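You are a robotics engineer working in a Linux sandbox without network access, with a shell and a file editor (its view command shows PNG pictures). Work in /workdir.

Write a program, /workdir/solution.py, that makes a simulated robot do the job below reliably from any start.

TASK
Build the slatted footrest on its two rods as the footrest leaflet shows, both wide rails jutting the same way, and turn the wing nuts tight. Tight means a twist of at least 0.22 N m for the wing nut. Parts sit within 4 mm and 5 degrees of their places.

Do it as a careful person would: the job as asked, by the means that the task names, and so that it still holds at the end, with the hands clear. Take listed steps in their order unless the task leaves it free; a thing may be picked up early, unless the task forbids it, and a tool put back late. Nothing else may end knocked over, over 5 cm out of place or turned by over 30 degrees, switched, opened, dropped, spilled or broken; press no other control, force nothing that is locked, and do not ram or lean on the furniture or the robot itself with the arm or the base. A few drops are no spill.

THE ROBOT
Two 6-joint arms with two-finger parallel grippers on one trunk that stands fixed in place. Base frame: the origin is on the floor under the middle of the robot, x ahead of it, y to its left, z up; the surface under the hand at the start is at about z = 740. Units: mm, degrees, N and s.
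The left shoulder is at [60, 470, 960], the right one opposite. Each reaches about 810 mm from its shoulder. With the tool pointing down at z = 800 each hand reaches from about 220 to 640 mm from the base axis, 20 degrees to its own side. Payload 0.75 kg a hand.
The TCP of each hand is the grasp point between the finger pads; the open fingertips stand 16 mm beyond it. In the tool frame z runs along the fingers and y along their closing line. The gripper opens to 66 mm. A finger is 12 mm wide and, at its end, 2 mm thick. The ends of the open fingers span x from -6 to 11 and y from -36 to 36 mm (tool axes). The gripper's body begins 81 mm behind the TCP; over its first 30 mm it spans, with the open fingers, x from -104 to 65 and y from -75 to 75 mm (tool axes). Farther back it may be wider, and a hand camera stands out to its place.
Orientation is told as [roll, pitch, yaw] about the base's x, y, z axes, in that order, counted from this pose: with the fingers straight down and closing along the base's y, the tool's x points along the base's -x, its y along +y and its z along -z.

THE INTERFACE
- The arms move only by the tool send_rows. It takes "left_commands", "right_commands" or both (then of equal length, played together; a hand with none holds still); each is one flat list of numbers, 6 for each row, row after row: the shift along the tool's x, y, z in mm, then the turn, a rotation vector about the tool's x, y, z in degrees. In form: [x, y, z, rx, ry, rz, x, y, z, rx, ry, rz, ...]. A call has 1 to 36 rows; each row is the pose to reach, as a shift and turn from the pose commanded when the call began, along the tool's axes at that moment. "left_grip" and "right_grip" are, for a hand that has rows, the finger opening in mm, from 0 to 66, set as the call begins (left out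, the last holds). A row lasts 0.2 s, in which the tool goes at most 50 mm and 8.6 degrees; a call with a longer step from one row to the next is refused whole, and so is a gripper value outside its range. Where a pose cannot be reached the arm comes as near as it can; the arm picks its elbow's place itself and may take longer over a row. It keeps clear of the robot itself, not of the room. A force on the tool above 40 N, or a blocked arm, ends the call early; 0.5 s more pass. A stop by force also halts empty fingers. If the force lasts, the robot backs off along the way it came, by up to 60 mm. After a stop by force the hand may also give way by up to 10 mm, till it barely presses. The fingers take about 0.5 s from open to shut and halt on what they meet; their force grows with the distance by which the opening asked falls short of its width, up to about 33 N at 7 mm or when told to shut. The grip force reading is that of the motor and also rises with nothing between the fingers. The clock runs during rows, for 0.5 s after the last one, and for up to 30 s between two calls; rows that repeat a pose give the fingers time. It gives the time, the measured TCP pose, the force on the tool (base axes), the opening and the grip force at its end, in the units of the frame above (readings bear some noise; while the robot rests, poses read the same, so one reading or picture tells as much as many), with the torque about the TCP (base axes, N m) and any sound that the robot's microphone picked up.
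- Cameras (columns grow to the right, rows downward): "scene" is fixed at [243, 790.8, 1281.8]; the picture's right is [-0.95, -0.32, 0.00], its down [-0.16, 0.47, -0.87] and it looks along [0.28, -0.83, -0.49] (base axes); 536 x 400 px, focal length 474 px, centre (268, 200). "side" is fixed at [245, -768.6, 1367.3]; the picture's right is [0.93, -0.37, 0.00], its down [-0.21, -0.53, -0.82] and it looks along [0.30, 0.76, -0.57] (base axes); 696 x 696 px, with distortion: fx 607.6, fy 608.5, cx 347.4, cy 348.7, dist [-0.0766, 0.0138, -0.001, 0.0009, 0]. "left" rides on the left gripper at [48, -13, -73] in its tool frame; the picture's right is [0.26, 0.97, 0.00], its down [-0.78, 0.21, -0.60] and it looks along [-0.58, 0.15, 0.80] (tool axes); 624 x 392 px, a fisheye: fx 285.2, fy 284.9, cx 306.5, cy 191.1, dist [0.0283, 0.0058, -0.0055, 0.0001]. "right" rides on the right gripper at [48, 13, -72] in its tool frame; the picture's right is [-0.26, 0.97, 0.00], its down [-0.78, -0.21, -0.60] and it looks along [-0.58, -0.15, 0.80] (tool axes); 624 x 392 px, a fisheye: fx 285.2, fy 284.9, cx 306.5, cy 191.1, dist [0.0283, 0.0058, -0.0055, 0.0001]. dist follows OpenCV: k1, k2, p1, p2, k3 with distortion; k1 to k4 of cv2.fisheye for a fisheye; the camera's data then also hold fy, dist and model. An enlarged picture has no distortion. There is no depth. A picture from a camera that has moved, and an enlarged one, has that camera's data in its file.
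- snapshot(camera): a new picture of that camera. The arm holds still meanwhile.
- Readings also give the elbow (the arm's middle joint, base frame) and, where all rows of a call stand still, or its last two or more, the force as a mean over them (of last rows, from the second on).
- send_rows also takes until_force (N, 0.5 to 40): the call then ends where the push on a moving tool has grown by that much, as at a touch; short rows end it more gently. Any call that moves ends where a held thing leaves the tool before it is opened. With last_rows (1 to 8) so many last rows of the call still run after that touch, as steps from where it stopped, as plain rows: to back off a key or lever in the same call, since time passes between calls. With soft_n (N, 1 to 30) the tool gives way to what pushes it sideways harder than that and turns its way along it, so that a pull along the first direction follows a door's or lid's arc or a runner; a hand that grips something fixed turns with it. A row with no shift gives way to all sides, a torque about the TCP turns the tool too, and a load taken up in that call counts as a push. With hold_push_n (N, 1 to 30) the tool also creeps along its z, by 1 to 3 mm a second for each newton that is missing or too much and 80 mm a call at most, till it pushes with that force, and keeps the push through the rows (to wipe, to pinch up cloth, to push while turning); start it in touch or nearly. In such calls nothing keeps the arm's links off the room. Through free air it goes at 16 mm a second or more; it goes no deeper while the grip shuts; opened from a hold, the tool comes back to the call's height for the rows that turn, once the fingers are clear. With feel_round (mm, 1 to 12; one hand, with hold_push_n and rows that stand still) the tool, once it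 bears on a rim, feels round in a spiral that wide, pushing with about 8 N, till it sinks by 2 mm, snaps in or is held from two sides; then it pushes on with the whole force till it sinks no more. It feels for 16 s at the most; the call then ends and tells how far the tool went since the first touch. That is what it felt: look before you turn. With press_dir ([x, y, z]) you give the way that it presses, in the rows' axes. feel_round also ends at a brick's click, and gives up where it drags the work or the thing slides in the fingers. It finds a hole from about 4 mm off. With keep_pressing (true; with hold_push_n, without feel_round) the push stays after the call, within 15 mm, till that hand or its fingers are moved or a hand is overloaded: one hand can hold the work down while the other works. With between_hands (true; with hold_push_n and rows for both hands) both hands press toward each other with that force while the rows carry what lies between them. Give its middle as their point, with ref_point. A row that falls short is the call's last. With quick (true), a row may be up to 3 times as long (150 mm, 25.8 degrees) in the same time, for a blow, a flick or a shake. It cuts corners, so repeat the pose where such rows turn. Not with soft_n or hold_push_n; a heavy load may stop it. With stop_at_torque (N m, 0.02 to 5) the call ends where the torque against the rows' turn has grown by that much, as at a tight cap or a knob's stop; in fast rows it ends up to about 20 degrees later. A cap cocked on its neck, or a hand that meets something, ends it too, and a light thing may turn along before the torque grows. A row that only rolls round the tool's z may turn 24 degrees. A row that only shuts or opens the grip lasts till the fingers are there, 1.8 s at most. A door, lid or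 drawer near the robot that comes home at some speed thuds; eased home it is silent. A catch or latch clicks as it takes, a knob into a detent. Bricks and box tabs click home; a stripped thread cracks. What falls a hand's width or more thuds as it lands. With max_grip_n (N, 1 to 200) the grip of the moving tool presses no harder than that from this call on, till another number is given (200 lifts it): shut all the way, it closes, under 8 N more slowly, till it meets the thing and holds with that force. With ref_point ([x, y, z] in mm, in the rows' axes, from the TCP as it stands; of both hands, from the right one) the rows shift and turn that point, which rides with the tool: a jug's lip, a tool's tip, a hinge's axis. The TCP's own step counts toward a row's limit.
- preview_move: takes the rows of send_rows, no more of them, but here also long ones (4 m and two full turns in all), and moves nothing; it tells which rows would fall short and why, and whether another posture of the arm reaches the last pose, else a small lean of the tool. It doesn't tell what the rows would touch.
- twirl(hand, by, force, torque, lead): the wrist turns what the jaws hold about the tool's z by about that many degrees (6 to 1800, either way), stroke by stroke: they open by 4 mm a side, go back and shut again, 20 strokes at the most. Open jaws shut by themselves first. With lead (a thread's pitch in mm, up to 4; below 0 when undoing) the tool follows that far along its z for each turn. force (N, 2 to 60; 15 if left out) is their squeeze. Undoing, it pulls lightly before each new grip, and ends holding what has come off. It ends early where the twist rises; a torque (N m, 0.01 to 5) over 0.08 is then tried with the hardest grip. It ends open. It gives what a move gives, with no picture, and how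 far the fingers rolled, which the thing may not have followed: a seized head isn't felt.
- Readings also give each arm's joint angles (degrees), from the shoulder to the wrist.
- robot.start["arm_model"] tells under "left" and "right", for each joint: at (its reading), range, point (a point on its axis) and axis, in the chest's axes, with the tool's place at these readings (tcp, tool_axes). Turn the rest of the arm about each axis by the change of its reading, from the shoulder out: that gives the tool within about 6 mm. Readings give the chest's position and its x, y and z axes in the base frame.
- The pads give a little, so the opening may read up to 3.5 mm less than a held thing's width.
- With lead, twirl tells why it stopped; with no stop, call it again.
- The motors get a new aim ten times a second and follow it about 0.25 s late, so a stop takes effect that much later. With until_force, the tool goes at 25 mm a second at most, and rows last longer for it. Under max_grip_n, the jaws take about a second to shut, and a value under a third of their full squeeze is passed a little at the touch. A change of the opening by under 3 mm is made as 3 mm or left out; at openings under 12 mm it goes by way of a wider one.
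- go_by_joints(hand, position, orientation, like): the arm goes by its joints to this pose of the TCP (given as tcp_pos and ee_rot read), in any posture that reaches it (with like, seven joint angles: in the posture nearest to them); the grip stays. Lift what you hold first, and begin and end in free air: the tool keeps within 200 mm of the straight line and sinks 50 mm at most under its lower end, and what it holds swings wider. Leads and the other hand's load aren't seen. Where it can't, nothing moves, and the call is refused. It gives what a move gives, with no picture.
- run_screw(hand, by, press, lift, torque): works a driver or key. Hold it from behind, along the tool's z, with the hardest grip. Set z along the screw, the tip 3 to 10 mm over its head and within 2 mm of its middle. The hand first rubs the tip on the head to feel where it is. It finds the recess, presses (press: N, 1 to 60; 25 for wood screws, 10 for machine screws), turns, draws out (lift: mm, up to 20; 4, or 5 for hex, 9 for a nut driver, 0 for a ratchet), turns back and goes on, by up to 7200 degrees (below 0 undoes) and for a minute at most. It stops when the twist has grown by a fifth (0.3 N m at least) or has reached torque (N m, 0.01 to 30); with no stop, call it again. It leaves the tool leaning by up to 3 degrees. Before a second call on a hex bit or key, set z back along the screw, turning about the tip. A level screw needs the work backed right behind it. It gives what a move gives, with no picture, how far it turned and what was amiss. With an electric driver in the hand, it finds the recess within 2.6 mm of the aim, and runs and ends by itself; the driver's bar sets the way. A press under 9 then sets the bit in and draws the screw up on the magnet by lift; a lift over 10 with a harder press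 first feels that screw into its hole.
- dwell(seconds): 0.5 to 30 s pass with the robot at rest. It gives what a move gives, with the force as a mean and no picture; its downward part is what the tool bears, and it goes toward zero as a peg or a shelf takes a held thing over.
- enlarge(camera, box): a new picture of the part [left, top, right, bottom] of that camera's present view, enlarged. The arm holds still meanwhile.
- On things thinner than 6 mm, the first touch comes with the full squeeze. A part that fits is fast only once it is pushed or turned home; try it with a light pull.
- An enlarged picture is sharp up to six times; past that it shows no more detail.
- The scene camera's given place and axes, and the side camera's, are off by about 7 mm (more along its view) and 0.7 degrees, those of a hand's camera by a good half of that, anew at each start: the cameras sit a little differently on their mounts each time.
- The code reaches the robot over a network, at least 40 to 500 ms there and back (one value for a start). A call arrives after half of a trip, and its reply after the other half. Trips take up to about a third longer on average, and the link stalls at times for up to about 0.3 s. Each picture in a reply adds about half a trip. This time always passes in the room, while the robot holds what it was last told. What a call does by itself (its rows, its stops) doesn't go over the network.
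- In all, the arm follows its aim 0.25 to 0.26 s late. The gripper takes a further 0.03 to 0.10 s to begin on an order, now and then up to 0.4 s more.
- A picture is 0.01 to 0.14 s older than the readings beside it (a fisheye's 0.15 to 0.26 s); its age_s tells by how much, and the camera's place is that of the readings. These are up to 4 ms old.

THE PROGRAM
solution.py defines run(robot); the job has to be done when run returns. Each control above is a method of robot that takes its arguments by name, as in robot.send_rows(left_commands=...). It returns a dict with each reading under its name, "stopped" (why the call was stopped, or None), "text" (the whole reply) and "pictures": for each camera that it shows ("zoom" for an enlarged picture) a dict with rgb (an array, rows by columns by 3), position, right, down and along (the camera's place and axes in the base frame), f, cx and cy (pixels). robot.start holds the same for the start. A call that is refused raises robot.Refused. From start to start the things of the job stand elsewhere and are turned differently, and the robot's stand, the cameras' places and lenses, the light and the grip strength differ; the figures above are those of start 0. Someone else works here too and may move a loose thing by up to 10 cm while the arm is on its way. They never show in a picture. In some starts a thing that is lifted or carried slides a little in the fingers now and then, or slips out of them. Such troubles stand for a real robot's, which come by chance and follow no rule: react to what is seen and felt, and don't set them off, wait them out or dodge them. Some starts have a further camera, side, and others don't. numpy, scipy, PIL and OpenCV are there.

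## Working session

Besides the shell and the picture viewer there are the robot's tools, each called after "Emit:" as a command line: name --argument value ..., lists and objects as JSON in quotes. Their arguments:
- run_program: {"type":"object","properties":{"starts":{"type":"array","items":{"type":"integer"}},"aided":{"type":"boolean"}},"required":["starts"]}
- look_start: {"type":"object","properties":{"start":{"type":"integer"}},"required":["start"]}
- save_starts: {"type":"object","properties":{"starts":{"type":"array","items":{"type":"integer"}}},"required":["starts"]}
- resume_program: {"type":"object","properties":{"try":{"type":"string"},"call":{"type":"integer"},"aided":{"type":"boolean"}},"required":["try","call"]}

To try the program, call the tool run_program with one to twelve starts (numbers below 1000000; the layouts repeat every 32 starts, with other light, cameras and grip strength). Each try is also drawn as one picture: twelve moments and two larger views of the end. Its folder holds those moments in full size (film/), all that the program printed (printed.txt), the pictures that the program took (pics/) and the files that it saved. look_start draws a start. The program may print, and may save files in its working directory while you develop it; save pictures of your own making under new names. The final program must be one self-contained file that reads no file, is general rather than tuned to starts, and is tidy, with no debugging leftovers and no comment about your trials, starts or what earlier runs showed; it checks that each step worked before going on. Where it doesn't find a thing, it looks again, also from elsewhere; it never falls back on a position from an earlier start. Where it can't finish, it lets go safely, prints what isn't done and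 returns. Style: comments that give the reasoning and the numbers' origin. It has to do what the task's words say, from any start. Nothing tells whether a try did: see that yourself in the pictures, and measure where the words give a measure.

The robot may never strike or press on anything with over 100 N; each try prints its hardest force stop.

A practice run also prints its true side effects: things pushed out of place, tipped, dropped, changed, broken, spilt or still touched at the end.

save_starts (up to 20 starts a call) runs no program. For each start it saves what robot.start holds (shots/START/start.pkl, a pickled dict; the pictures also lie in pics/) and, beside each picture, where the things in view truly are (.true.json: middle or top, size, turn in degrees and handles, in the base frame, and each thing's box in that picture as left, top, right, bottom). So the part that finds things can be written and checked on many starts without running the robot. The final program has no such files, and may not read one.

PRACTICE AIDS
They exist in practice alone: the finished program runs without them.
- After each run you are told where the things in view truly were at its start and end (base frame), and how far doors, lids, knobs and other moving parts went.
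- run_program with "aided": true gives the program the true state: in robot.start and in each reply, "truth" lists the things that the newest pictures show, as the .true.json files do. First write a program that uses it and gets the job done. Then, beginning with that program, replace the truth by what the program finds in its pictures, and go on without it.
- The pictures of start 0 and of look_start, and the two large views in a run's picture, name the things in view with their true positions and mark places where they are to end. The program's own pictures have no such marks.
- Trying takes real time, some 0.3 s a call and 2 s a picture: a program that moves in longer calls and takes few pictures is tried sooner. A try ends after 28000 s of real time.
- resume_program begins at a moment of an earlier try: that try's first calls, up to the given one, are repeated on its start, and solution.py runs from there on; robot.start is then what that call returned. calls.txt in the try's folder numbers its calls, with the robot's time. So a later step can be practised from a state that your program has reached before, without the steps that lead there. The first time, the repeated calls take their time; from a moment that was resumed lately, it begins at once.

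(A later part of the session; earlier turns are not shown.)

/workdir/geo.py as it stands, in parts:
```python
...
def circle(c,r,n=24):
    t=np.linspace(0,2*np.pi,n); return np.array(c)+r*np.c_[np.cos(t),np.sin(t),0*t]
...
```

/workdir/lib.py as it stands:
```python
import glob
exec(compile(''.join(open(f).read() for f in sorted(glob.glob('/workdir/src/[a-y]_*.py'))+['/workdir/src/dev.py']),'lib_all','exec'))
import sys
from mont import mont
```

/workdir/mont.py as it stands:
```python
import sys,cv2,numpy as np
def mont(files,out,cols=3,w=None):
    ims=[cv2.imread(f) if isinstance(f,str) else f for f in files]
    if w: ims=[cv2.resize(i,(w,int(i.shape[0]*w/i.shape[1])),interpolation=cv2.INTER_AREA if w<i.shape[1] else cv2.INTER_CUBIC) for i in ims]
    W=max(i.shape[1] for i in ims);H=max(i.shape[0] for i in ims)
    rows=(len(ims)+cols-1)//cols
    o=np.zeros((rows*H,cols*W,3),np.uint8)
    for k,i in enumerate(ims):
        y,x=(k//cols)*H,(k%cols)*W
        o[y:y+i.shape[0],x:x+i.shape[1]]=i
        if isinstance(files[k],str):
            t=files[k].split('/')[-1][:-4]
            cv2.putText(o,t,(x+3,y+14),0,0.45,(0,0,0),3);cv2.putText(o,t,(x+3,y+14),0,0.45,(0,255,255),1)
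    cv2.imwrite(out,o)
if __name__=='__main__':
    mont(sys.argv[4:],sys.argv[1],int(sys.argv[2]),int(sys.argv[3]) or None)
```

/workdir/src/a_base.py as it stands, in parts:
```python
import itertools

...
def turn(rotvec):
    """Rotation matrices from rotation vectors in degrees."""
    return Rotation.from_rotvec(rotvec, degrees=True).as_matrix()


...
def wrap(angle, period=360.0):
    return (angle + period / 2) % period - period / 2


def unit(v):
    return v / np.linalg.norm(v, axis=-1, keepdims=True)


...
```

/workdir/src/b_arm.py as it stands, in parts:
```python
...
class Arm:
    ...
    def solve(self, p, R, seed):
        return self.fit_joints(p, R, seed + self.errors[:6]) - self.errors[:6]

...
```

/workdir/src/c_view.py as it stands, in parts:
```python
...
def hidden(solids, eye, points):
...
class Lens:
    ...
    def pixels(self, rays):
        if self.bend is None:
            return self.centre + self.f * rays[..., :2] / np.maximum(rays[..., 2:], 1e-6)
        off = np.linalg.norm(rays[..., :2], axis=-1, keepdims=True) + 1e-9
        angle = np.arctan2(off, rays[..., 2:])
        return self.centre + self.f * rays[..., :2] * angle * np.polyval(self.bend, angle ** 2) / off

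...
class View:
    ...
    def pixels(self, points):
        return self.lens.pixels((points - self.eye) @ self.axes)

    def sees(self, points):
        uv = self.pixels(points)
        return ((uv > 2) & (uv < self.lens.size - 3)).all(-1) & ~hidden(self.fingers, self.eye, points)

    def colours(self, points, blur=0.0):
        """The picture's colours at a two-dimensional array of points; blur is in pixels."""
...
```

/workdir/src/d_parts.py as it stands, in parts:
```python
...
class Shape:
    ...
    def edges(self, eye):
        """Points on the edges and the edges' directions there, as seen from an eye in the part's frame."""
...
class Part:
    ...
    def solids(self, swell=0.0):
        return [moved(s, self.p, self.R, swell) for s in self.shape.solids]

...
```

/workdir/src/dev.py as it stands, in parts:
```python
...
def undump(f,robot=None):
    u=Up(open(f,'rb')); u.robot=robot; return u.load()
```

Emit:
run_program --starts '[0,4,12,20,26,28,13,9]'

```text
start 0: the program ran to its end; ended at 239 s after 87 calls; force stops 0; side effects: none; picture: runs/017_start0/film.png
truly, at the start (base frame, mm): round spacer middle [457.0, 208.0, 750.0], turned 80.0 degrees; round spacer middle [542.0, 327.0, 750.0], turned 96.0 degrees; footrest slat middle [517.0, -174.0, 750.0], turned 177.0 degrees; round spacer middle [650.0, 166.0, 750.0], turned 105.0 degrees; round spacer middle [537.0, 258.0, 750.0], turned 115.0 degrees; footrest slat middle [679.0, -246.0, 750.0], turned -177.0 degrees; round spacer middle [678.0, 258.0, 750.0], turned 101.0 degrees; round spacer middle [664.0, 348.0, 750.0], turned 115.0 degrees; wide beech rail middle [593.0, -362.0, 750.0], turned -178.0 degrees; wing nut middle [349.0, 209.0, 752.0],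 turned 120.0 degrees; wing nut middle [468.0, 355.0, 752.0], turned 92.0 degrees; rail with two rods middle [557.0, 30.0, 817.0], turned -90.0 degrees; locking peg middle [469.0, 526.0, 760.0], turned 90.0 degrees; peg rest middle [472.0, 550.0, 750.0], turned -90.0 degrees; locking peg middle [469.0, 574.0, 760.0], turned 90.0 degrees
truly, at the end (base frame, mm): round spacer middle [457.0, 208.0, 750.0], turned 80.0 degrees; round spacer middle [542.0, 327.0, 750.0], turned 96.0 degrees; footrest slat middle [517.0, -174.0, 750.0], turned 177.0 degrees; round spacer middle [650.0, 166.0, 750.0], turned 105.0 degrees; round spacer middle [537.0, 258.0, 750.0], turned 115.0 degrees; footrest slat middle [679.0, -246.0, 750.0], turned -177.0 degrees; round spacer middle [678.0, 258.0, 750.0], turned 101.0 degrees; round spacer middle [664.0, 348.0, 750.0], turned 115.0 degrees; wide beech rail middle [593.0, -362.0, 750.0], turned -178.0 degrees; wing nut middle [349.0, 209.0, 752.0], turned 120.0 degrees; wing nut middle [468.0, 355.0, 752.0], turned 92.0 degrees; locking peg middle [469.0, 526.0, 760.0], turned 90.0 degrees; peg rest middle [472.0, 550.0, 750.0], turned -90.0 degrees; locking peg middle [469.0, 574.0, 760.0], turned 90.0 degrees; tote side middle [541.0, 580.0, 788.0], turned -90.0 degrees; rail with two rods middle [557.0, 30.0, 817.0], turned -90.0 degrees
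times 74 16 190 0.046
end 245

start 4: the program ran to its end; ended at 223 s after 85 calls; force stops 0; side effects: none; picture: runs/017_start4/film.png
truly, at the start (base frame, mm): round spacer middle [452.0, 155.0, 750.0], turned 64.0 degrees; round spacer middle [511.0, 322.0, 750.0], turned 55.0 degrees; footrest slat middle [581.0, -177.0, 750.0], turned -178.0 degrees; round spacer middle [537.0, 241.0, 750.0], turned 59.0 degrees; round spacer middle [601.0, 229.0, 750.0], turned 65.0 degrees; footrest slat middle [557.0, -260.0, 750.0], turned 177.0 degrees; round spacer middle [656.0, 167.0, 750.0], turned 101.0 degrees; round spacer middle [636.0, 341.0, 750.0], turned 86.0 degrees; wide beech rail middle [512.0, -361.0, 750.0], turned 178.0 degrees; wing nut middle [461.0, 248.0, 752.0], turned 86.0 degrees; wing nut middle [443.0, 336.0, 752.0], turned 78.0 degrees; rail with two rods middle [557.0, 30.0, 817.0], turned -90.0 degrees; locking peg middle [469.0, 526.0, 760.0], turned 90.0 degrees; peg rest middle [472.0, 550.0, 750.0], turned -90.0 degrees; locking peg middle [469.0, 575.0, 760.0], turned 90.0 degrees; tote side middle [541.0, 580.0, 788.0], turned -90.0 degrees
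truly, at the end (base frame, mm): round spacer middle [452.0, 155.0, 750.0], turned 64.0 degrees; round spacer middle [511.0, 322.0, 750.0], turned 55.0 degrees; footrest slat middle [637.0, -182.0, 750.0], turned -178.0 degrees; round spacer middle [537.0, 241.0, 750.0], turned 59.0 degrees; round spacer middle [601.0, 229.0, 750.0], turned 65.0 degrees; footrest slat middle [557.0, -260.0, 750.0], turned 177.0 degrees; round spacer middle [656.0, 167.0, 750.0], turned 101.0 degrees; round spacer middle [636.0, 341.0, 750.0], turned 86.0 degrees; wide beech rail middle [512.0, -361.0, 750.0], turned 178.0 degrees; wing nut middle [461.0, 248.0, 752.0], turned 86.0 degrees; wing nut middle [443.0, 336.0, 752.0], turned 78.0 degrees; locking peg middle [469.0, 526.0, 760.0], turned 90.0 degrees; peg rest middle [472.0, 550.0, 750.0], turned -90.0 degrees; locking peg middle [469.0, 575.0, 760.0], turned 90.0 degrees; tote side middle [541.0, 580.0, 788.0], turned -90.0 degrees; rail with two rods middle [557.0, 30.0, 817.0], turned -90.0 degrees
times 70 15 160 0.051
end 235

start 12: the program ran to its end; ended at 215 s after 85 calls; force stops 0; side effects: none; picture: runs/017_start12/film.png
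truly, at the start (base frame, mm): round spacer middle [541.0, 253.0, 750.0], turned 73.0 degrees; round spacer middle [501.0, 342.0, 750.0], turned 81.0 degrees; footrest slat middle [590.0, -192.0, 750.0], turned 180.0 degrees; round spacer middle [631.0, 120.0, 750.0], turned 123.0 degrees; round spacer middle [607.0, 315.0, 750.0], turned 110.0 degrees; footrest slat middle [568.0, -255.0, 750.0], turned -178.0 degrees; round spacer middle [643.0, 234.0, 750.0], turned 110.0 degrees; round spacer middle [729.0, 337.0, 750.0], turned 107.0 degrees; wide beech rail middle [443.0, -331.0, 750.0], turned -178.0 degrees; wing nut middle [460.0, 176.0, 752.0], turned 138.0 degrees; wing nut middle [440.0, 242.0, 752.0], turned 143.0 degrees; locking peg middle [469.0, 574.0, 760.0], turned 90.0 degrees; locking peg middle [469.0, 526.0, 760.0], turned 90.0 degrees; peg rest middle [472.0, 550.0, 750.0], turned -90.0 degrees; tote side middle [541.0, 580.0, 788.0], turned -90.0 degrees; short board stand middle [567.0, 580.0, 758.0], turned 0.0 degrees
truly, at the end (base frame, mm): round spacer middle [541.0, 253.0, 750.0], turned 73.0 degrees; round spacer middle [501.0, 342.0, 750.0], turned 81.0 degrees; footrest slat middle [590.0, -192.0, 750.0], turned 180.0 degrees; round spacer middle [631.0, 120.0, 750.0], turned 123.0 degrees; round spacer middle [607.0, 315.0, 750.0], turned 110.0 degrees; footrest slat middle [568.0, -255.0, 750.0], turned -178.0 degrees; round spacer middle [643.0, 234.0, 750.0], turned 110.0 degrees; round spacer middle [729.0, 337.0, 750.0], turned 107.0 degrees; wide beech rail middle [443.0, -331.0, 750.0], turned -178.0 degrees; wing nut middle [460.0, 176.0, 752.0], turned 138.0 degrees; wing nut middle [440.0, 242.0, 752.0], turned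 143.0 degrees; locking peg middle [469.0, 526.0, 760.0], turned 90.0 degrees; peg rest middle [472.0, 550.0, 750.0], turned -90.0 degrees; locking peg middle [469.0, 574.0, 760.0], turned 90.0 degrees; tote side middle [541.0, 580.0, 788.0], turned -90.0 degrees; rail with two rods middle [557.0, 30.0, 817.0], turned -90.0 degrees
times 75 16 154 0.051
end 236

start 20: the program crashed; ended at 146 s after 63 calls; force stops 0; side effects: none; picture: runs/017_start20/film.png
truly, at the start (base frame, mm): round spacer middle [468.0, 178.0, 750.0], turned 108.0 degrees; round spacer middle [400.0, 304.0, 750.0], turned 70.0 degrees; footrest slat middle [582.0, -185.0, 750.0], turned -180.0 degrees; round spacer middle [523.0, 251.0, 750.0], turned 122.0 degrees; round spacer middle [593.0, 360.0, 750.0], turned 90.0 degrees; footrest slat middle [566.0, -240.0, 750.0], turned 180.0 degrees; round spacer middle [662.0, 198.0, 750.0], turned 119.0 degrees; round spacer middle [689.0, 279.0, 750.0], turned 68.0 degrees; wide beech rail middle [493.0, -339.0, 750.0], turned 171.0 degrees; wing nut middle [417.0, 171.0, 752.0], turned 94.0 degrees; wing nut middle [478.0, 323.0, 752.0], turned 111.0 degrees; rail with two rods middle [557.0, 30.0, 817.0], turned -90.0 degrees; locking peg middle [469.0, 526.0, 760.0], turned 90.0 degrees
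truly, at the end (base frame, mm): round spacer middle [468.0, 178.0, 750.0], turned 108.0 degrees; round spacer middle [400.0, 304.0, 750.0], turned 70.0 degrees; footrest slat middle [582.0, -185.0, 750.0], turned -180.0 degrees; round spacer middle [523.0, 251.0, 750.0], turned 122.0 degrees; round spacer middle [593.0, 360.0, 750.0], turned 90.0 degrees; footrest slat middle [566.0, -240.0, 750.0], turned 180.0 degrees; round spacer middle [662.0, 198.0, 750.0], turned 119.0 degrees; round spacer middle [689.0, 279.0, 750.0], turned 68.0 degrees; wide beech rail middle [493.0, -339.0, 750.0], turned 171.0 degrees; wing nut middle [417.0, 171.0, 752.0], turned 94.0 degrees; wing nut middle [478.0, 323.0, 752.0], turned 111.0 degrees; locking peg middle [469.0, 526.0, 760.0], turned 90.0 degrees; peg rest middle [472.0, 550.0, 750.0], turned -90.0 degrees; locking peg middle [469.0, 575.0, 760.0], turned 90.0 degrees; rail with two rods middle [557.0, 30.0, 817.0], turned -90.0 degrees; tote side middle [541.0, 580.0, 788.0], turned -90.0 degrees
times 74 18 132 0.047
Traceback (most recent call last):
  File "solution.py", line 660, in run
    h=(g[0]+50*UP,g[1]); up=lambda P:(np.r_[P[0][:2],950],P[1])
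       ~^^^
TypeError: 'NoneType' object is not subscriptable

start 26: the program ran to its end; ended at 240 s after 88 calls; force stops 0; side effects: none; picture: runs/017_start26/film.png
truly, at the start (base frame, mm): round spacer middle [414.0, 186.0, 750.0], turned 109.0 degrees; round spacer middle [502.0, 283.0, 750.0], turned 85.0 degrees; footrest slat middle [539.0, -172.0, 750.0], turned 175.0 degrees; round spacer middle [683.0, 114.0, 750.0], turned 58.0 degrees; round spacer middle [528.0, 355.0, 750.0], turned 73.0 degrees; footrest slat middle [653.0, -267.0, 750.0], turned 174.0 degrees; round spacer middle [683.0, 203.0, 750.0], turned 86.0 degrees; round spacer middle [636.0, 296.0, 750.0], turned 119.0 degrees; wide beech rail middle [563.0, -353.0, 750.0], turned 180.0 degrees; wing nut middle [356.0, 193.0, 752.0], turned 103.0 degrees; wing nut middle [474.0, 346.0, 752.0], turned 82.0 degrees; rail with two rods middle [557.0, 30.0, 817.0], turned -90.0 degrees
truly, at the end (base frame, mm): round spacer middle [414.0, 186.0, 750.0], turned 109.0 degrees; round spacer middle [502.0, 283.0, 750.0], turned 85.0 degrees; footrest slat middle [539.0, -172.0, 750.0], turned 175.0 degrees; round spacer middle [683.0, 114.0, 750.0], turned 58.0 degrees; round spacer middle [528.0, 355.0, 750.0], turned 73.0 degrees; footrest slat middle [653.0, -267.0, 750.0], turned 174.0 degrees; round spacer middle [683.0, 203.0, 750.0], turned 86.0 degrees; round spacer middle [636.0, 296.0, 750.0], turned 119.0 degrees; wide beech rail middle [563.0, -353.0, 750.0], turned 180.0 degrees; wing nut middle [356.0, 193.0, 752.0], turned 103.0 degrees; wing nut middle [474.0, 346.0, 752.0], turned 82.0 degrees; locking peg middle [469.0, 526.0, 760.0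], turned 90.0 degrees; peg rest middle [472.0, 550.0, 750.0], turned -90.0 degrees; locking peg middle [469.0, 575.0, 760.0], turned 90.0 degrees; tote side middle [541.0, 580.0, 788.0], turned -90.0 degrees; rail with two rods middle [557.0, 30.0, 817.0], turned -90.0 degrees
times 81 14 139 0.047
end 251

start 28: the program ran to its end; ended at 204 s after 83 calls; force stops 0; side effects: none; picture: runs/017_start28/film.png
truly, at the start (base frame, mm): round spacer middle [537.0, 251.0, 750.0], turned 119.0 degrees; round spacer middle [539.0, 317.0, 750.0], turned 72.0 degrees; footrest slat middle [530.0, -178.0, 750.0], turned 177.0 degrees; round spacer middle [672.0, 149.0, 750.0], turned 97.0 degrees; round spacer middle [601.0, 344.0, 750.0], turned 99.0 degrees; footrest slat middle [520.0, -271.0, 750.0], turned -178.0 degrees; round spacer middle [653.0, 206.0, 750.0], turned 78.0 degrees; round spacer middle [620.0, 271.0, 750.0], turned 64.0 degrees; wide beech rail middle [535.0, -352.0, 750.0], turned 178.0 degrees; wing nut middle [339.0, 155.0, 752.0], turned 80.0 degrees; wing nut middle [365.0, 259.0, 752.0], turned 106.0 degrees; rail with two rods middle [557.0, 30.0, 817.0], turned -90.0 degrees; locking peg middle [469.0, 526.0, 760.0], turned 90.0 degrees; peg rest middle [472.0, 550.0, 750.0], turned -90.0 degrees; locking peg middle [469.0, 574.0, 760.0], turned 90.0 degrees; tote side middle [541.0, 580.0, 788.0], turned -90.0 degrees
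truly, at the end (base frame, mm): round spacer middle [537.0, 251.0, 750.0], turned 119.0 degrees; round spacer middle [539.0, 317.0, 750.0], turned 72.0 degrees; footrest slat middle [530.0, -178.0, 750.0], turned 177.0 degrees; round spacer middle [672.0, 149.0, 750.0], turned 97.0 degrees; round spacer middle [601.0, 344.0, 750.0], turned 99.0 degrees; footrest slat middle [520.0, -271.0, 750.0], turned -178.0 degrees; round spacer middle [653.0, 206.0, 750.0], turned 78.0 degrees; round spacer middle [620.0, 271.0, 750.0], turned 64.0 degrees; wide beech rail middle [535.0, -352.0, 750.0], turned 178.0 degrees; wing nut middle [339.0, 155.0, 752.0], turned 80.0 degrees; wing nut middle [365.0, 259.0, 752.0], turned 106.0 degrees; locking peg middle [469.0, 526.0, 760.0], turned 90.0 degrees; peg rest middle [472.0, 550.0, 750.0], turned -90.0 degrees; locking peg middle [469.0, 574.0, 760.0], turned 90.0 degrees; tote side middle [541.0, 580.0, 788.0], turned -90.0 degrees; rail with two rods middle [557.0, 30.0, 817.0], turned -90.0 degrees
times 66 16 131 0.048
end 219

start 13: the program ran to its end; ended at 203 s after 85 calls; force stops 0; side effects: none; picture: runs/017_start13/film.png
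truly, at the start (base frame, mm): round spacer middle [507.0, 253.0, 750.0], turned 77.0 degrees; round spacer middle [511.0, 319.0, 750.0], turned 129.0 degrees; footrest slat middle [558.0, -183.0, 750.0], turned 177.0 degrees; round spacer middle [665.0, 179.0, 750.0], turned 88.0 degrees; round spacer middle [611.0, 288.0, 750.0], turned 107.0 degrees; footrest slat middle [562.0, -256.0, 750.0], turned -177.0 degrees; round spacer middle [628.0, 122.0, 750.0], turned 72.0 degrees; round spacer middle [734.0, 325.0, 750.0], turned 117.0 degrees; wide beech rail middle [624.0, -340.0, 750.0], turned -176.0 degrees; wing nut middle [441.0, 144.0, 752.0], turned 101.0 degrees; wing nut middle [342.0, 292.0, 752.0], turned 102.0 degrees; locking peg middle [469.0, 526.0, 760.0], turned 90.0 degrees; rail with two rods middle [557.0, 30.0, 817.0], turned -90.0 degrees; peg rest middle [472.0, 550.0, 750.0], turned -90.0 degrees; locking peg middle [469.0, 575.0, 760.0], turned 90.0 degrees
truly, at the end (base frame, mm): round spacer middle [507.0, 253.0, 750.0], turned 77.0 degrees; round spacer middle [511.0, 319.0, 750.0], turned 129.0 degrees; footrest slat middle [500.0, -199.0, 750.0], turned 177.0 degrees; round spacer middle [665.0, 179.0, 750.0], turned 88.0 degrees; round spacer middle [611.0, 288.0, 750.0], turned 107.0 degrees; footrest slat middle [562.0, -256.0, 750.0], turned -177.0 degrees; round spacer middle [628.0, 122.0, 750.0], turned 72.0 degrees; round spacer middle [734.0, 325.0, 750.0], turned 117.0 degrees; wide beech rail middle [624.0, -340.0, 750.0], turned -176.0 degrees; wing nut middle [441.0, 144.0, 752.0], turned 101.0 degrees; wing nut middle [342.0, 292.0, 752.0], turned 102.0 degrees; locking peg middle [469.0, 526.0, 760.0], turned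 90.0 degrees; peg rest middle [472.0, 550.0, 750.0], turned -90.0 degrees; locking peg middle [469.0, 575.0, 760.0], turned 90.0 degrees; tote side middle [541.0, 580.0, 788.0], turned -90.0 degrees; rail with two rods middle [557.0, 30.0, 817.0], turned -90.0 degrees
times 71 14 148 0.05
end 233

start 9: the program ran to its end; ended at 202 s after 84 calls; force stops 0; side effects: none; picture: runs/017_start9/film.png
truly, at the start (base frame, mm): round spacer middle [527.0, 252.0, 750.0], turned 88.0 degrees; round spacer middle [449.0, 252.0, 750.0], turned 106.0 degrees; footrest slat middle [582.0, -185.0, 750.0], turned 180.0 degrees; round spacer middle [702.0, 166.0, 750.0], turned 76.0 degrees; round spacer middle [611.0, 299.0, 750.0], turned 93.0 degrees; footrest slat middle [592.0, -256.0, 750.0], turned 176.0 degrees; round spacer middle [719.0, 245.0, 750.0], turned 86.0 degrees; round spacer middle [627.0, 369.0, 750.0], turned 85.0 degrees; wide beech rail middle [598.0, -339.0, 750.0], turned 178.0 degrees; wing nut middle [388.0, 160.0, 752.0], turned 133.0 degrees; wing nut middle [485.0, 338.0, 752.0], turned 96.0 degrees; rail with two rods middle [557.0, 30.0, 817.0], turned -90.0 degrees; locking peg middle [469.0, 526.0, 760.0], turned 90.0 degrees; peg rest middle [472.0, 550.0, 750.0], turned -90.0 degrees; locking peg middle [469.0, 574.0, 760.0], turned 90.0 degrees
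truly, at the end (base frame, mm): round spacer middle [527.0, 252.0, 750.0], turned 88.0 degrees; round spacer middle [449.0, 252.0, 750.0], turned 106.0 degrees; footrest slat middle [507.0, -183.0, 750.0], turned -180.0 degrees; round spacer middle [702.0, 166.0, 750.0], turned 76.0 degrees; round spacer middle [611.0, 299.0, 750.0], turned 93.0 degrees; footrest slat middle [592.0, -256.0, 750.0], turned 176.0 degrees; round spacer middle [719.0, 245.0, 750.0], turned 86.0 degrees; round spacer middle [627.0, 369.0, 750.0], turned 85.0 degrees; wide beech rail middle [598.0, -339.0, 750.0], turned 178.0 degrees; wing nut middle [388.0, 160.0, 752.0], turned 133.0 degrees; wing nut middle [485.0, 338.0, 752.0], turned 96.0 degrees; locking peg middle [469.0, 526.0, 760.0], turned 90.0 degrees; peg rest middle [472.0, 550.0, 750.0], turned -90.0 degrees; locking peg middle [469.0, 574.0, 760.0], turned 90.0 degrees; tote side middle [541.0, 580.0, 788.0], turned -90.0 degrees; rail with two rods middle [557.0, 30.0, 817.0], turned -90.0 degrees
times 64 17 149 0.057
end 214
```

```bash
cat /tmp/mon.txt | tr '\n' ';'
```

```text
23:49:59 0 278 0.13;23:50:14 0 280 0.10;23:50:29 12 522 0.45;23:50:44 12 534 0.35;23:50:59 24 789 0.43;23:51:14 24 819 0.33;23:51:29 24 859 0.26;23:51:44 24 1128 0.60;23:51:59 24 1153 1.18;23:52:14 24 1248 1.88;23:52:29 24 1195 2.02;23:52:44 24 1192 1.45;23:52:59 24 1189 1.12;23:53:14 24 1189 0.87;23:53:29 21 1077 0.68;23:53:44 21 1069 0.53;23:53:59 21 1076 0.49;23:54:14 18 998 0.46;23:54:29 12 812 0.35;23:54:44 6 577 0.28;23:54:59 0 406 0.21;
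```

```bash
cd /workdir; cat > t1.py <<'E'
from lib import *
A=[];ims=[]
for f in sorted(glob.glob('runs/017*/data.pkl')):
    m,views,cloud,close,res=undump(f)
    for side in('left','right'):
        r=np.array([np.r_[x[2],x[3]] for x in res if x[0]==side]); A.append(r.reshape(-1,3,9))
        print(f[9:16],side[0],'mean',r.mean(0),'sd',r.std(0))
    xs,ys=np.arange(230,880,1.),np.arange(470,-470,-1.)
    G=np.dstack([*np.meshgrid(xs,ys),np.full((len(ys),len(xs)),760.)])
    S=[]
    for v in views:
        c=v.colours(G); d=G-v.eye; ok=v.sees(G[::4,::4]); ok=np.repeat(np.repeat(ok,4,0),4,1)[:len(ys),:len(xs)]&(np.linalg.norm(d,axis=2)<480)
        c[~ok]=np.nan; S.append(c)
    ims.append(np.nan_to_num(np.nanmedian(S,0))[...,::-1].astype(np.uint8))
A=np.concatenate(A)
for k in range(3): print(k,'rms',np.sqrt((A[:,k]**2).mean(0)),'lat<.7',(np.hypot(A[:,k,6],A[:,k,7])<.7).mean())
print('repeat diff',(A[:,0]-A[:,1]).std(0),(A[:,2]-A[:,1]).std(0))
mont(ims,'v/a.png',4,400)
E
python3 t1.py 2>/dev/null
```

```text
start0/ l mean [-0.04 -0.02 -0.09 -0.01  0.03 -0.16  0.59  0.19  0.55] sd [0.06 0.12 0.09 0.2  0.17 0.22 0.56 0.53 0.97]
start0/ r mean [ -0.01 -29.96  60.2   -0.48 -30.38   1.05  -0.93  -0.01   1.76] sd [ 0.06 32.5  65.6   0.88 33.09  2.52  1.64  1.41  1.63]
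start12 l mean [ 0.02 -0.   -0.05  0.    0.01 -0.09  0.23 -0.31  0.21] sd [0.07 0.11 0.08 0.48 0.13 0.58 0.8  0.44 0.95]
start12 r mean [-0.03  0.03 -0.12  0.04  0.11 -0.11  0.2  -0.13  0.24] sd [0.08 0.13 0.23 0.09 0.22 0.17 0.73 0.58 1.39]
start13 l mean [-0.   -0.   -0.01 -0.01  0.02 -0.19  0.16  0.19  0.09] sd [0.07 0.13 0.12 0.28 0.19 0.3  0.5  0.89 0.77]
start13 r mean [-0.    0.02 -0.08 -0.02  0.03 -0.01  0.31 -0.02  0.24] sd [0.04 0.18 0.16 0.15 0.19 0.14 0.63 0.68 2.23]
start26 l mean [-0.   -0.03 -0.    0.03 -0.03 -0.1   0.19 -0.12  0.18] sd [0.06 0.13 0.15 0.34 0.13 0.44 0.61 0.76 0.91]
start26 r mean [-0.03 -0.01  0.01 -0.07 -0.   -0.01  0.15 -0.42  0.07] sd [0.05 0.12 0.19 0.16 0.17 0.21 0.79 0.51 1.42]
start28 l mean [ 0.01 -0.05 -0.05  0.01  0.01 -0.13  0.32 -0.26  0.66] sd [0.07 0.1  0.11 0.15 0.1  0.23 0.62 0.68 0.7 ]
start28 r mean [-0.04 -0.08  0.01 -0.05 -0.    0.01  0.31 -0.41  0.71] sd [0.05 0.15 0.11 0.14 0.11 0.11 0.59 0.62 1.32]
start4/ l mean [ 0.03 -0.05  0.05 -0.12 -0.02  0.02 -0.05  0.02  0.17] sd [0.08 0.14 0.13 0.32 0.14 0.39 0.9  0.53 1.29]
start4/ r mean [-0.04  0.02 -0.08  0.03  0.02  0.    0.3  -0.09  0.21] sd [0.11 0.16 0.34 0.17 0.25 0.25 1.18 1.11 2.03]
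start9/ l mean [ 0.02  0.01 -0.07 -0.27  0.    0.16  0.35 -0.06  0.31] sd [0.06 0.1  0.16 0.55 0.19 0.6  0.66 0.66 0.57]
start9/ r mean [-0.   -0.06  0.12  0.02 -0.1  -0.02 -0.08  0.02 -0.02] sd [0.04 0.09 0.22 0.11 0.17 0.19 0.78 0.62 1.26]
0 rms [ 0.07 11.15 22.41  0.36 11.31  0.75  0.81  0.83  1.51] lat<.7 0.36507936507936506
1 rms [ 0.07 11.13 22.42  0.41 11.32  0.8   0.91  0.73  1.26] lat<.7 0.3492063492063492
2 rms [ 0.07 11.13 22.46  0.39 11.33  0.76  0.96  0.77  1.43] lat<.7 0.31746031746031744
repeat diff [0.1  0.17 0.2  0.37 0.23 0.47 0.97 0.86 1.68] [0.09 0.17 0.27 0.45 0.26 0.54 1.22 0.91 1.8 ]
```

View /workdir/v/a.png

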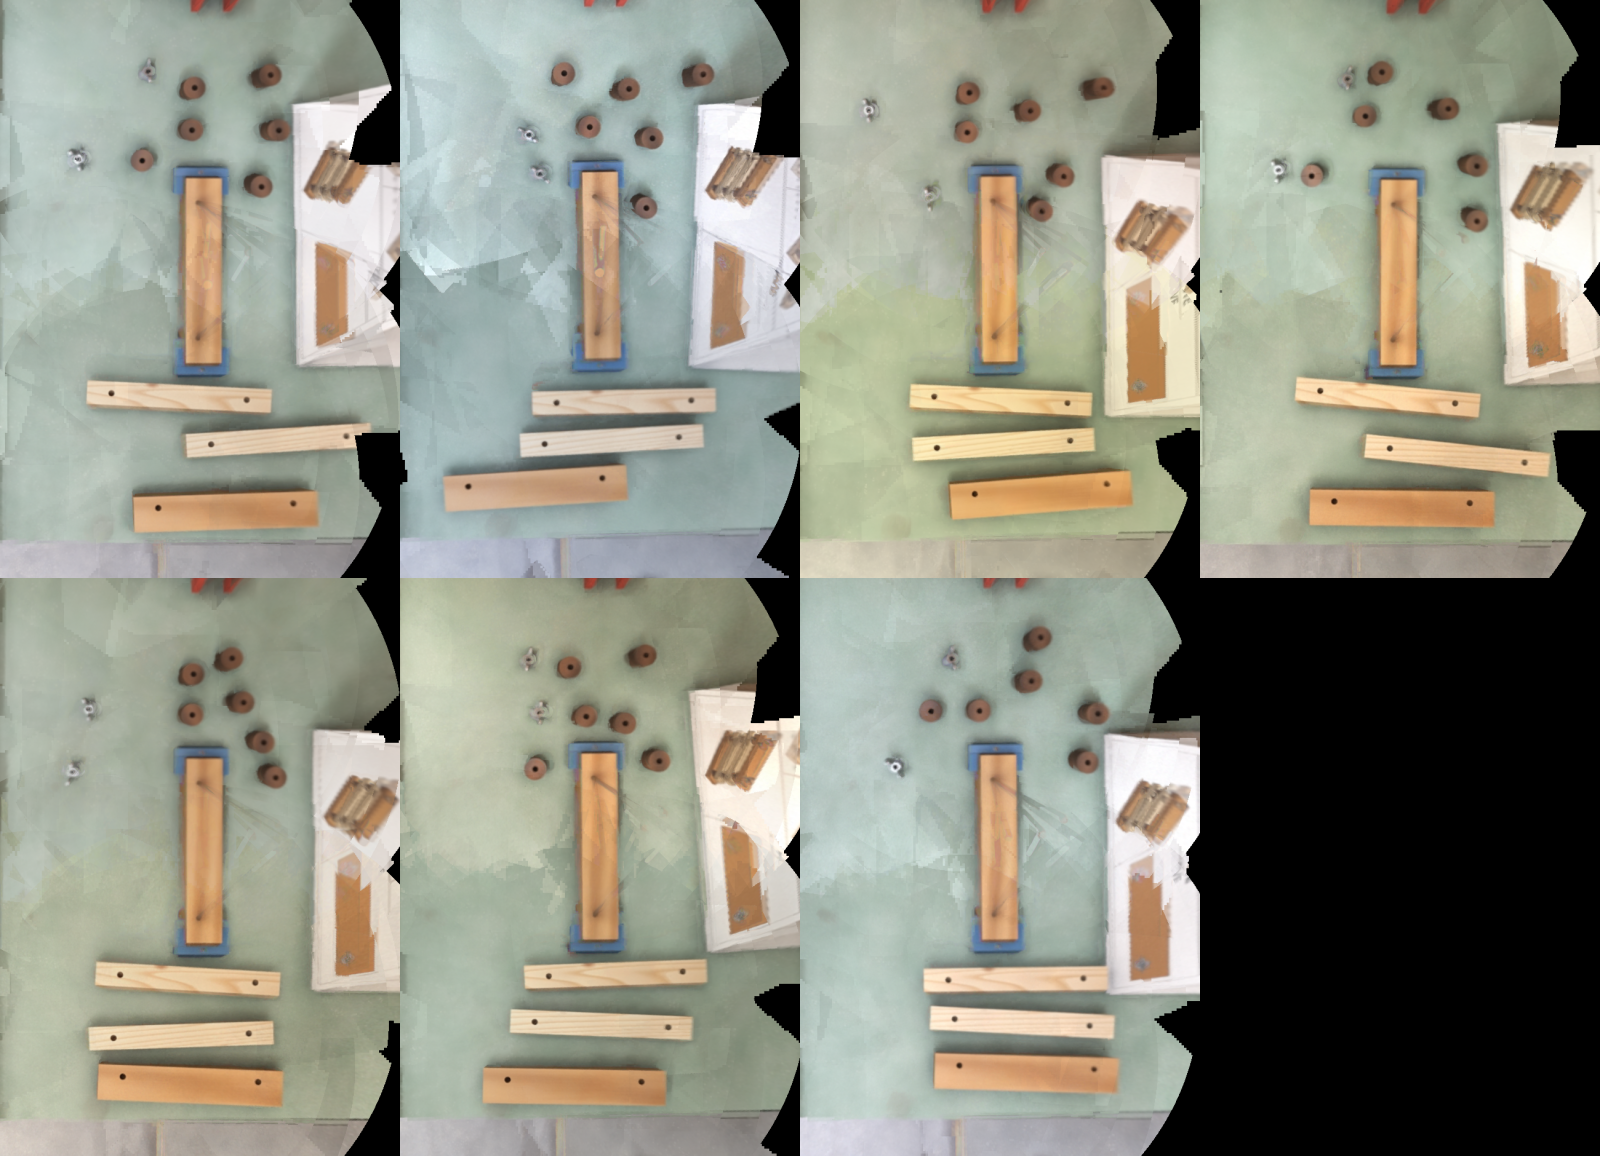

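```bash
cd /workdir; cat > src/e_fit.py <<'E'


# ---------------------------------------------------------------------------------------------------------------
# Fitting a part's edges to a picture
# ---------------------------------------------------------------------------------------------------------------
def edge_marks(view, part, reach, covers, near):
    """Looks across each visible edge of the part for changes of colour within reach (mm).

    Gives the edge points, the directions looked along, the changes' offsets and weights, and the step in mm."""
    points, ways = part.shape.edges((view.eye - part.p) @ part.R)
    points, ways = part.at(points), ways @ part.R.T
    across = np.cross(unit(points - view.eye), ways)
    keep = (np.linalg.norm(across, axis=1) > 0.3) & view.sees(points) & near(points)
    keep[keep] = ~hidden(part.solids(-0.3) + covers, view.eye, points[keep])
    if keep.sum() < 12:
        return None
    points, ways, across = points[keep], ways[keep], unit(across[keep])
    pixel = np.median(np.linalg.norm(points - view.eye, axis=1)) / view.lens.f[0]
    step = max(0.8 * pixel, reach / 16)
    offsets = np.arange(-int(reach / step) - 3, int(reach / step) + 4) * step
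    line = points[:, None] + offsets[:, None] * across[:, None]
    # Averaging along the edge evens out grain, specks and the teeth of a thread.
    strip = np.concatenate([line + shift * ways[:, None] for shift in (-0.45, 0, 0.45)])
    shades = np.log(view.colours(strip, 0.8 * step / pixel).reshape(3, *line.shape).mean(0) + 15)
    change = np.linalg.norm(shades[:, 2:] - shades[:, :-2], axis=2)
    before, here, after = change[:, :-2], change[:, 1:-1], change[:, 2:]
    peak = (here > before) & (here >= after)
    places = offsets[2:-2] + step * peak * (after - before) / (2 * np.maximum(2 * here - before - after, 1e-9))
    return points, across, places, peak * here ** 2 / (here ** 2 + 0.06 ** 2), step


def backing(places, weights, offsets, width):
    """For each edge point, how well a change of colour bears out an edge at the given offset (0 to 1)."""
    return (weights * np.exp(-0.5 * ((places - offsets[..., None]) / width) ** 2)).max(-1)


class Fit:
    """A part as it best fits one picture, starting from a guess.

    slack is how far off the guess may be: three shifts (mm) and three turns (degrees) about the pivot, a point
    in the part's frame. Only edges within the radius of the pivot are used; covers are solids that may hide them."""

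    def __init__(self, view, guess, slack, pivot=(0, 0, 0), radius=200.0, covers=()):
        self.part, self.pivot, self.support = copy.copy(guess), np.array(pivot, float), 0.0
        self.view, slack = view, np.maximum(slack, 1e-3)
        self.spread, moved_by, widest = np.diag(slack ** 2), np.zeros(6), slack[:3].max()
        for stage, reach in enumerate((1.5 * widest + 2, 2.5, 1.2)):
            centre = self.point
            marks = edge_marks(view, self.part, reach, list(covers),
                               lambda points: np.linalg.norm(points - centre, axis=1) < radius)
            if marks is None:
                self.support = 0.0
                return
            points, across, places, weights, step = marks
            J = np.c_[across, np.radians(np.cross(points - centre, across))]
            x = np.r_[self.best_shift(marks, slack[:3]), 0, 0, 0] if stage == 0 else np.zeros(6)
            for width in step * np.array([2.5, 2, 1.5, 1.5, 1.2, 1.2]) + 0.08:
                pull = weights * np.exp(-0.5 * ((places - (J @ x)[:, None]) / width) ** 2)
                pull /= pull.sum(1, keepdims=True) + 0.3   # the 0.3 stands for: no edge shows here
                # Neighbouring edge points err alike, so about five of them count as one measurement.
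                H = J.T @ (J * pull.sum(1, keepdims=True)) / (5 * width ** 2) + np.diag(slack ** -2)
                x = np.linalg.solve(H, J.T @ (pull * places).sum(1) / (5 * width ** 2) - moved_by / slack ** 2)
            moved_by += x
            self.part.R = turn(x[3:]) @ self.part.R
            self.part.p = centre + x[:3] - self.part.R @ self.pivot
            self.spread, self.support = np.linalg.inv(H), backing(places, weights, J @ x, width + 0.1).mean()

    @property
    def point(self):
        return self.part.at(self.pivot)

    def best_shift(self, marks, slack):
        """Tries a grid of shifts across the line of sight, each made the cheapest way that the slack allows."""
        _, across, places, weights, step = marks
        sight = unit(self.point - self.view.eye)
        plane = np.linalg.svd(sight[None])[2][1:]
        cheapest = (plane * slack ** 2).T @ np.linalg.inv((plane * slack ** 2) @ plane.T)
        count = places.shape[1] // 2
        offsets = np.arange(-count, count + 1) * step
        shifts = np.array(list(itertools.product(offsets, offsets))) @ cheapest.T
        stretch = np.linalg.norm(shifts / slack, axis=1)
        shifts, stretch = shifts[stretch < 1.5], stretch[stretch < 1.5]
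        table = backing(places, weights, offsets[:, None], 1.2 * step)
        index = (np.rint(shifts @ across.T / step).astype(int) + count).clip(0, 2 * count)
        return shifts[(table[index, np.arange(len(across))].mean(1) - 0.03 * stretch ** 2).argmax()]
E
sed -i 's/^import itertools/import copy\nimport itertools/' src/a_base.py
cat >> src/dev.py <<'E'
def overlay(view,parts,k=1,cols=((0,255,255),(255,0,255),(255,255,0),(0,255,0)),text=''):
    im=cv2.resize(view.rgb[...,::-1],None,fx=k,fy=k,interpolation=cv2.INTER_CUBIC)
    for p,c in zip(parts,itertools.cycle(cols)):
        pts,_=p.shape.edges((view.eye-p.p)@p.R); pts=p.at(pts); ok=view.sees(pts)&~hidden(p.solids(-.3),view.eye,pts)
        for u in (view.pixels(pts[ok])+.5)*k-.5: cv2.circle(im,(int(u[0]*16),int(u[1]*16)),24,c,-1,cv2.LINE_AA,4)
    cv2.putText(im,text,(5,im.shape[0]-8),0,.7,(0,0,0),4); cv2.putText(im,text,(5,im.shape[0]-8),0,.7,(255,255,255),1)
    return im
E
cat > t2.py <<'E'
from lib import *
ims={}
for f in sorted(glob.glob('runs/017*/data.pkl')):
    m,views,cloud,close,res=undump(f)
    for p,v,v2 in close:
        t=time.time()
        F=Fit(v,p,[4,4,1.5,.3,.3,2 if p.shape is NUT else .6])
        print(f[9:16],p.shape.name,F.part.p-p.p,'%.1f sup %.2f t %.2f'%(wrap(F.part.yaw-p.yaw),F.support,time.time()-t),np.sqrt(np.diag(F.spread)[:3]))
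        ims.setdefault(p.shape.name,[]).append(overlay(v,[F.part],text='%.2f'%F.support))
mont(ims['wing nut'][:2]+ims['spacer'][:1]+ims['rod'][:2]+ims['slat'][2:3],'v/a.png',3,0)
E
python3 t2.py | sort -k2,3 | awk 'NR%2'
```

```text
start28 rod [ 4.09 -2.08  0.64] 0.0 sup 0.82 t 0.01 [0.92 0.48 1.23]
start13 rod [-0.4   1.26  0.87] -0.0 sup 0.50 t 0.01 [0.87 0.43 1.3 ]
start12 rod [-0.76  3.07 -0.22] -0.0 sup 0.42 t 0.01 [0.84 0.35 1.35]
start13 rod [-1.88  3.39 -0.34] 0.0 sup 0.82 t 0.01 [0.74 0.54 1.26]
start26 rod [-3.57 -1.58  0.14] 0.0 sup 0.84 t 0.01 [0.74 0.35 1.26]
start9/ rod [-4.49  3.38  0.28] -0.0 sup 0.80 t 0.01 [0.79 0.39 1.25]
start0/ rod [3.52 0.49 0.59] 0.0 sup 0.84 t 0.01 [0.88 0.46 1.26]
start0/ slat [ 3.69 -0.09  0.79] 0.1 sup 0.96 t 0.01 [1.84 0.41 0.93]
start12 slat [ 2.52 -2.69  0.38] -0.1 sup 0.26 t 0.01 [2.25 0.4  1.02]
start28 slat [ 3.41 -2.28  0.42] -0.2 sup 0.96 t 0.01 [1.92 0.34 0.88]
start4/ slat [ 0.83 -1.7  -1.26] 0.2 sup 0.59 t 0.01 [2.12 0.35 0.91]
start9/ slat [-0.68  5.63 -0.27] 0.4 sup 0.45 t 0.01 [2.04 0.33 1.  ]
start26 slat [-2.59 -2.92  0.06] -0.3 sup 0.97 t 0.01 [1.74 0.45 0.9 ]
start26 slat [-3.1  -2.81  0.08] -0.1 sup 0.96 t 0.01 [1.72 0.47 0.9 ]
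start28 spacer [ 6.78 -2.15 -0.35] 0.0 sup 0.90 t 0.01 [0.28 0.17 0.33]
start12 spacer [-0.25 -2.6  -0.63] -0.0 sup 0.17 t 0.02 [0.42 0.16 0.58]
start4/ spacer [-2.19  4.41 -2.58] 0.0 sup 0.92 t 0.01 [0.24 0.15 0.35]
start9/ spacer [-2.64  3.23  0.71] -0.0 sup 0.92 t 0.01 [0.25 0.13 0.32]
start26 spacer [-2.93 -1.17 -0.29] -0.0 sup 0.91 t 0.01 [0.24 0.11 0.33]
start13 spacer [-4.    2.42 -3.08] -0.0 sup 0.90 t 0.01 [0.17 0.22 0.34]
start0/ spacer [4.35 1.14 0.51] 0.0 sup 0.91 t 0.02 [0.28 0.14 0.34]
start0/ wide rail [4.47 0.15 0.43] -0.1 sup 0.92 t 0.01 [1.66 0.36 0.81]
start13 wide rail [ 5.02  4.97 -2.48] 0.0 sup 0.43 t 0.01 [1.89 0.35 0.82]
start28 wide rail [ 4.12 -2.24  0.23] -0.2 sup 0.92 t 0.01 [1.68 0.36 0.73]
start9/ wide rail [ 0.75  3.67 -1.03] 0.4 sup 0.88 t 0.01 [1.58 0.36 0.76]
start0/ wing nut [4.4  0.98 0.38] 0.1 sup 0.70 t 0.02 [0.12 0.29 0.73]
start12 wing nut [1.17 4.59 0.01] -2.0 sup 0.31 t 0.02 [0.31 0.12 0.89]
start13 wing nut [-4.06 -0.73 -1.48] 0.3 sup 0.70 t 0.01 [0.13 0.27 0.7 ]
start26 wing nut [-4.44 -0.75 -0.16] 0.6 sup 0.66 t 0.01 [0.09 0.3  0.72]
start28 wing nut [2.88 3.19 0.73] 0.5 sup 0.23 t 0.01 [0.11 0.43 0.99]
start4/ wing nut [-3.67  3.77 -1.27] 0.0 sup 0.70 t 0.01 [0.07 0.28 0.72]
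start9/ wing nut [-4.02  1.41  1.3 ] -0.3 sup 0.68 t 0.01 [0.1  0.28 0.71]
```

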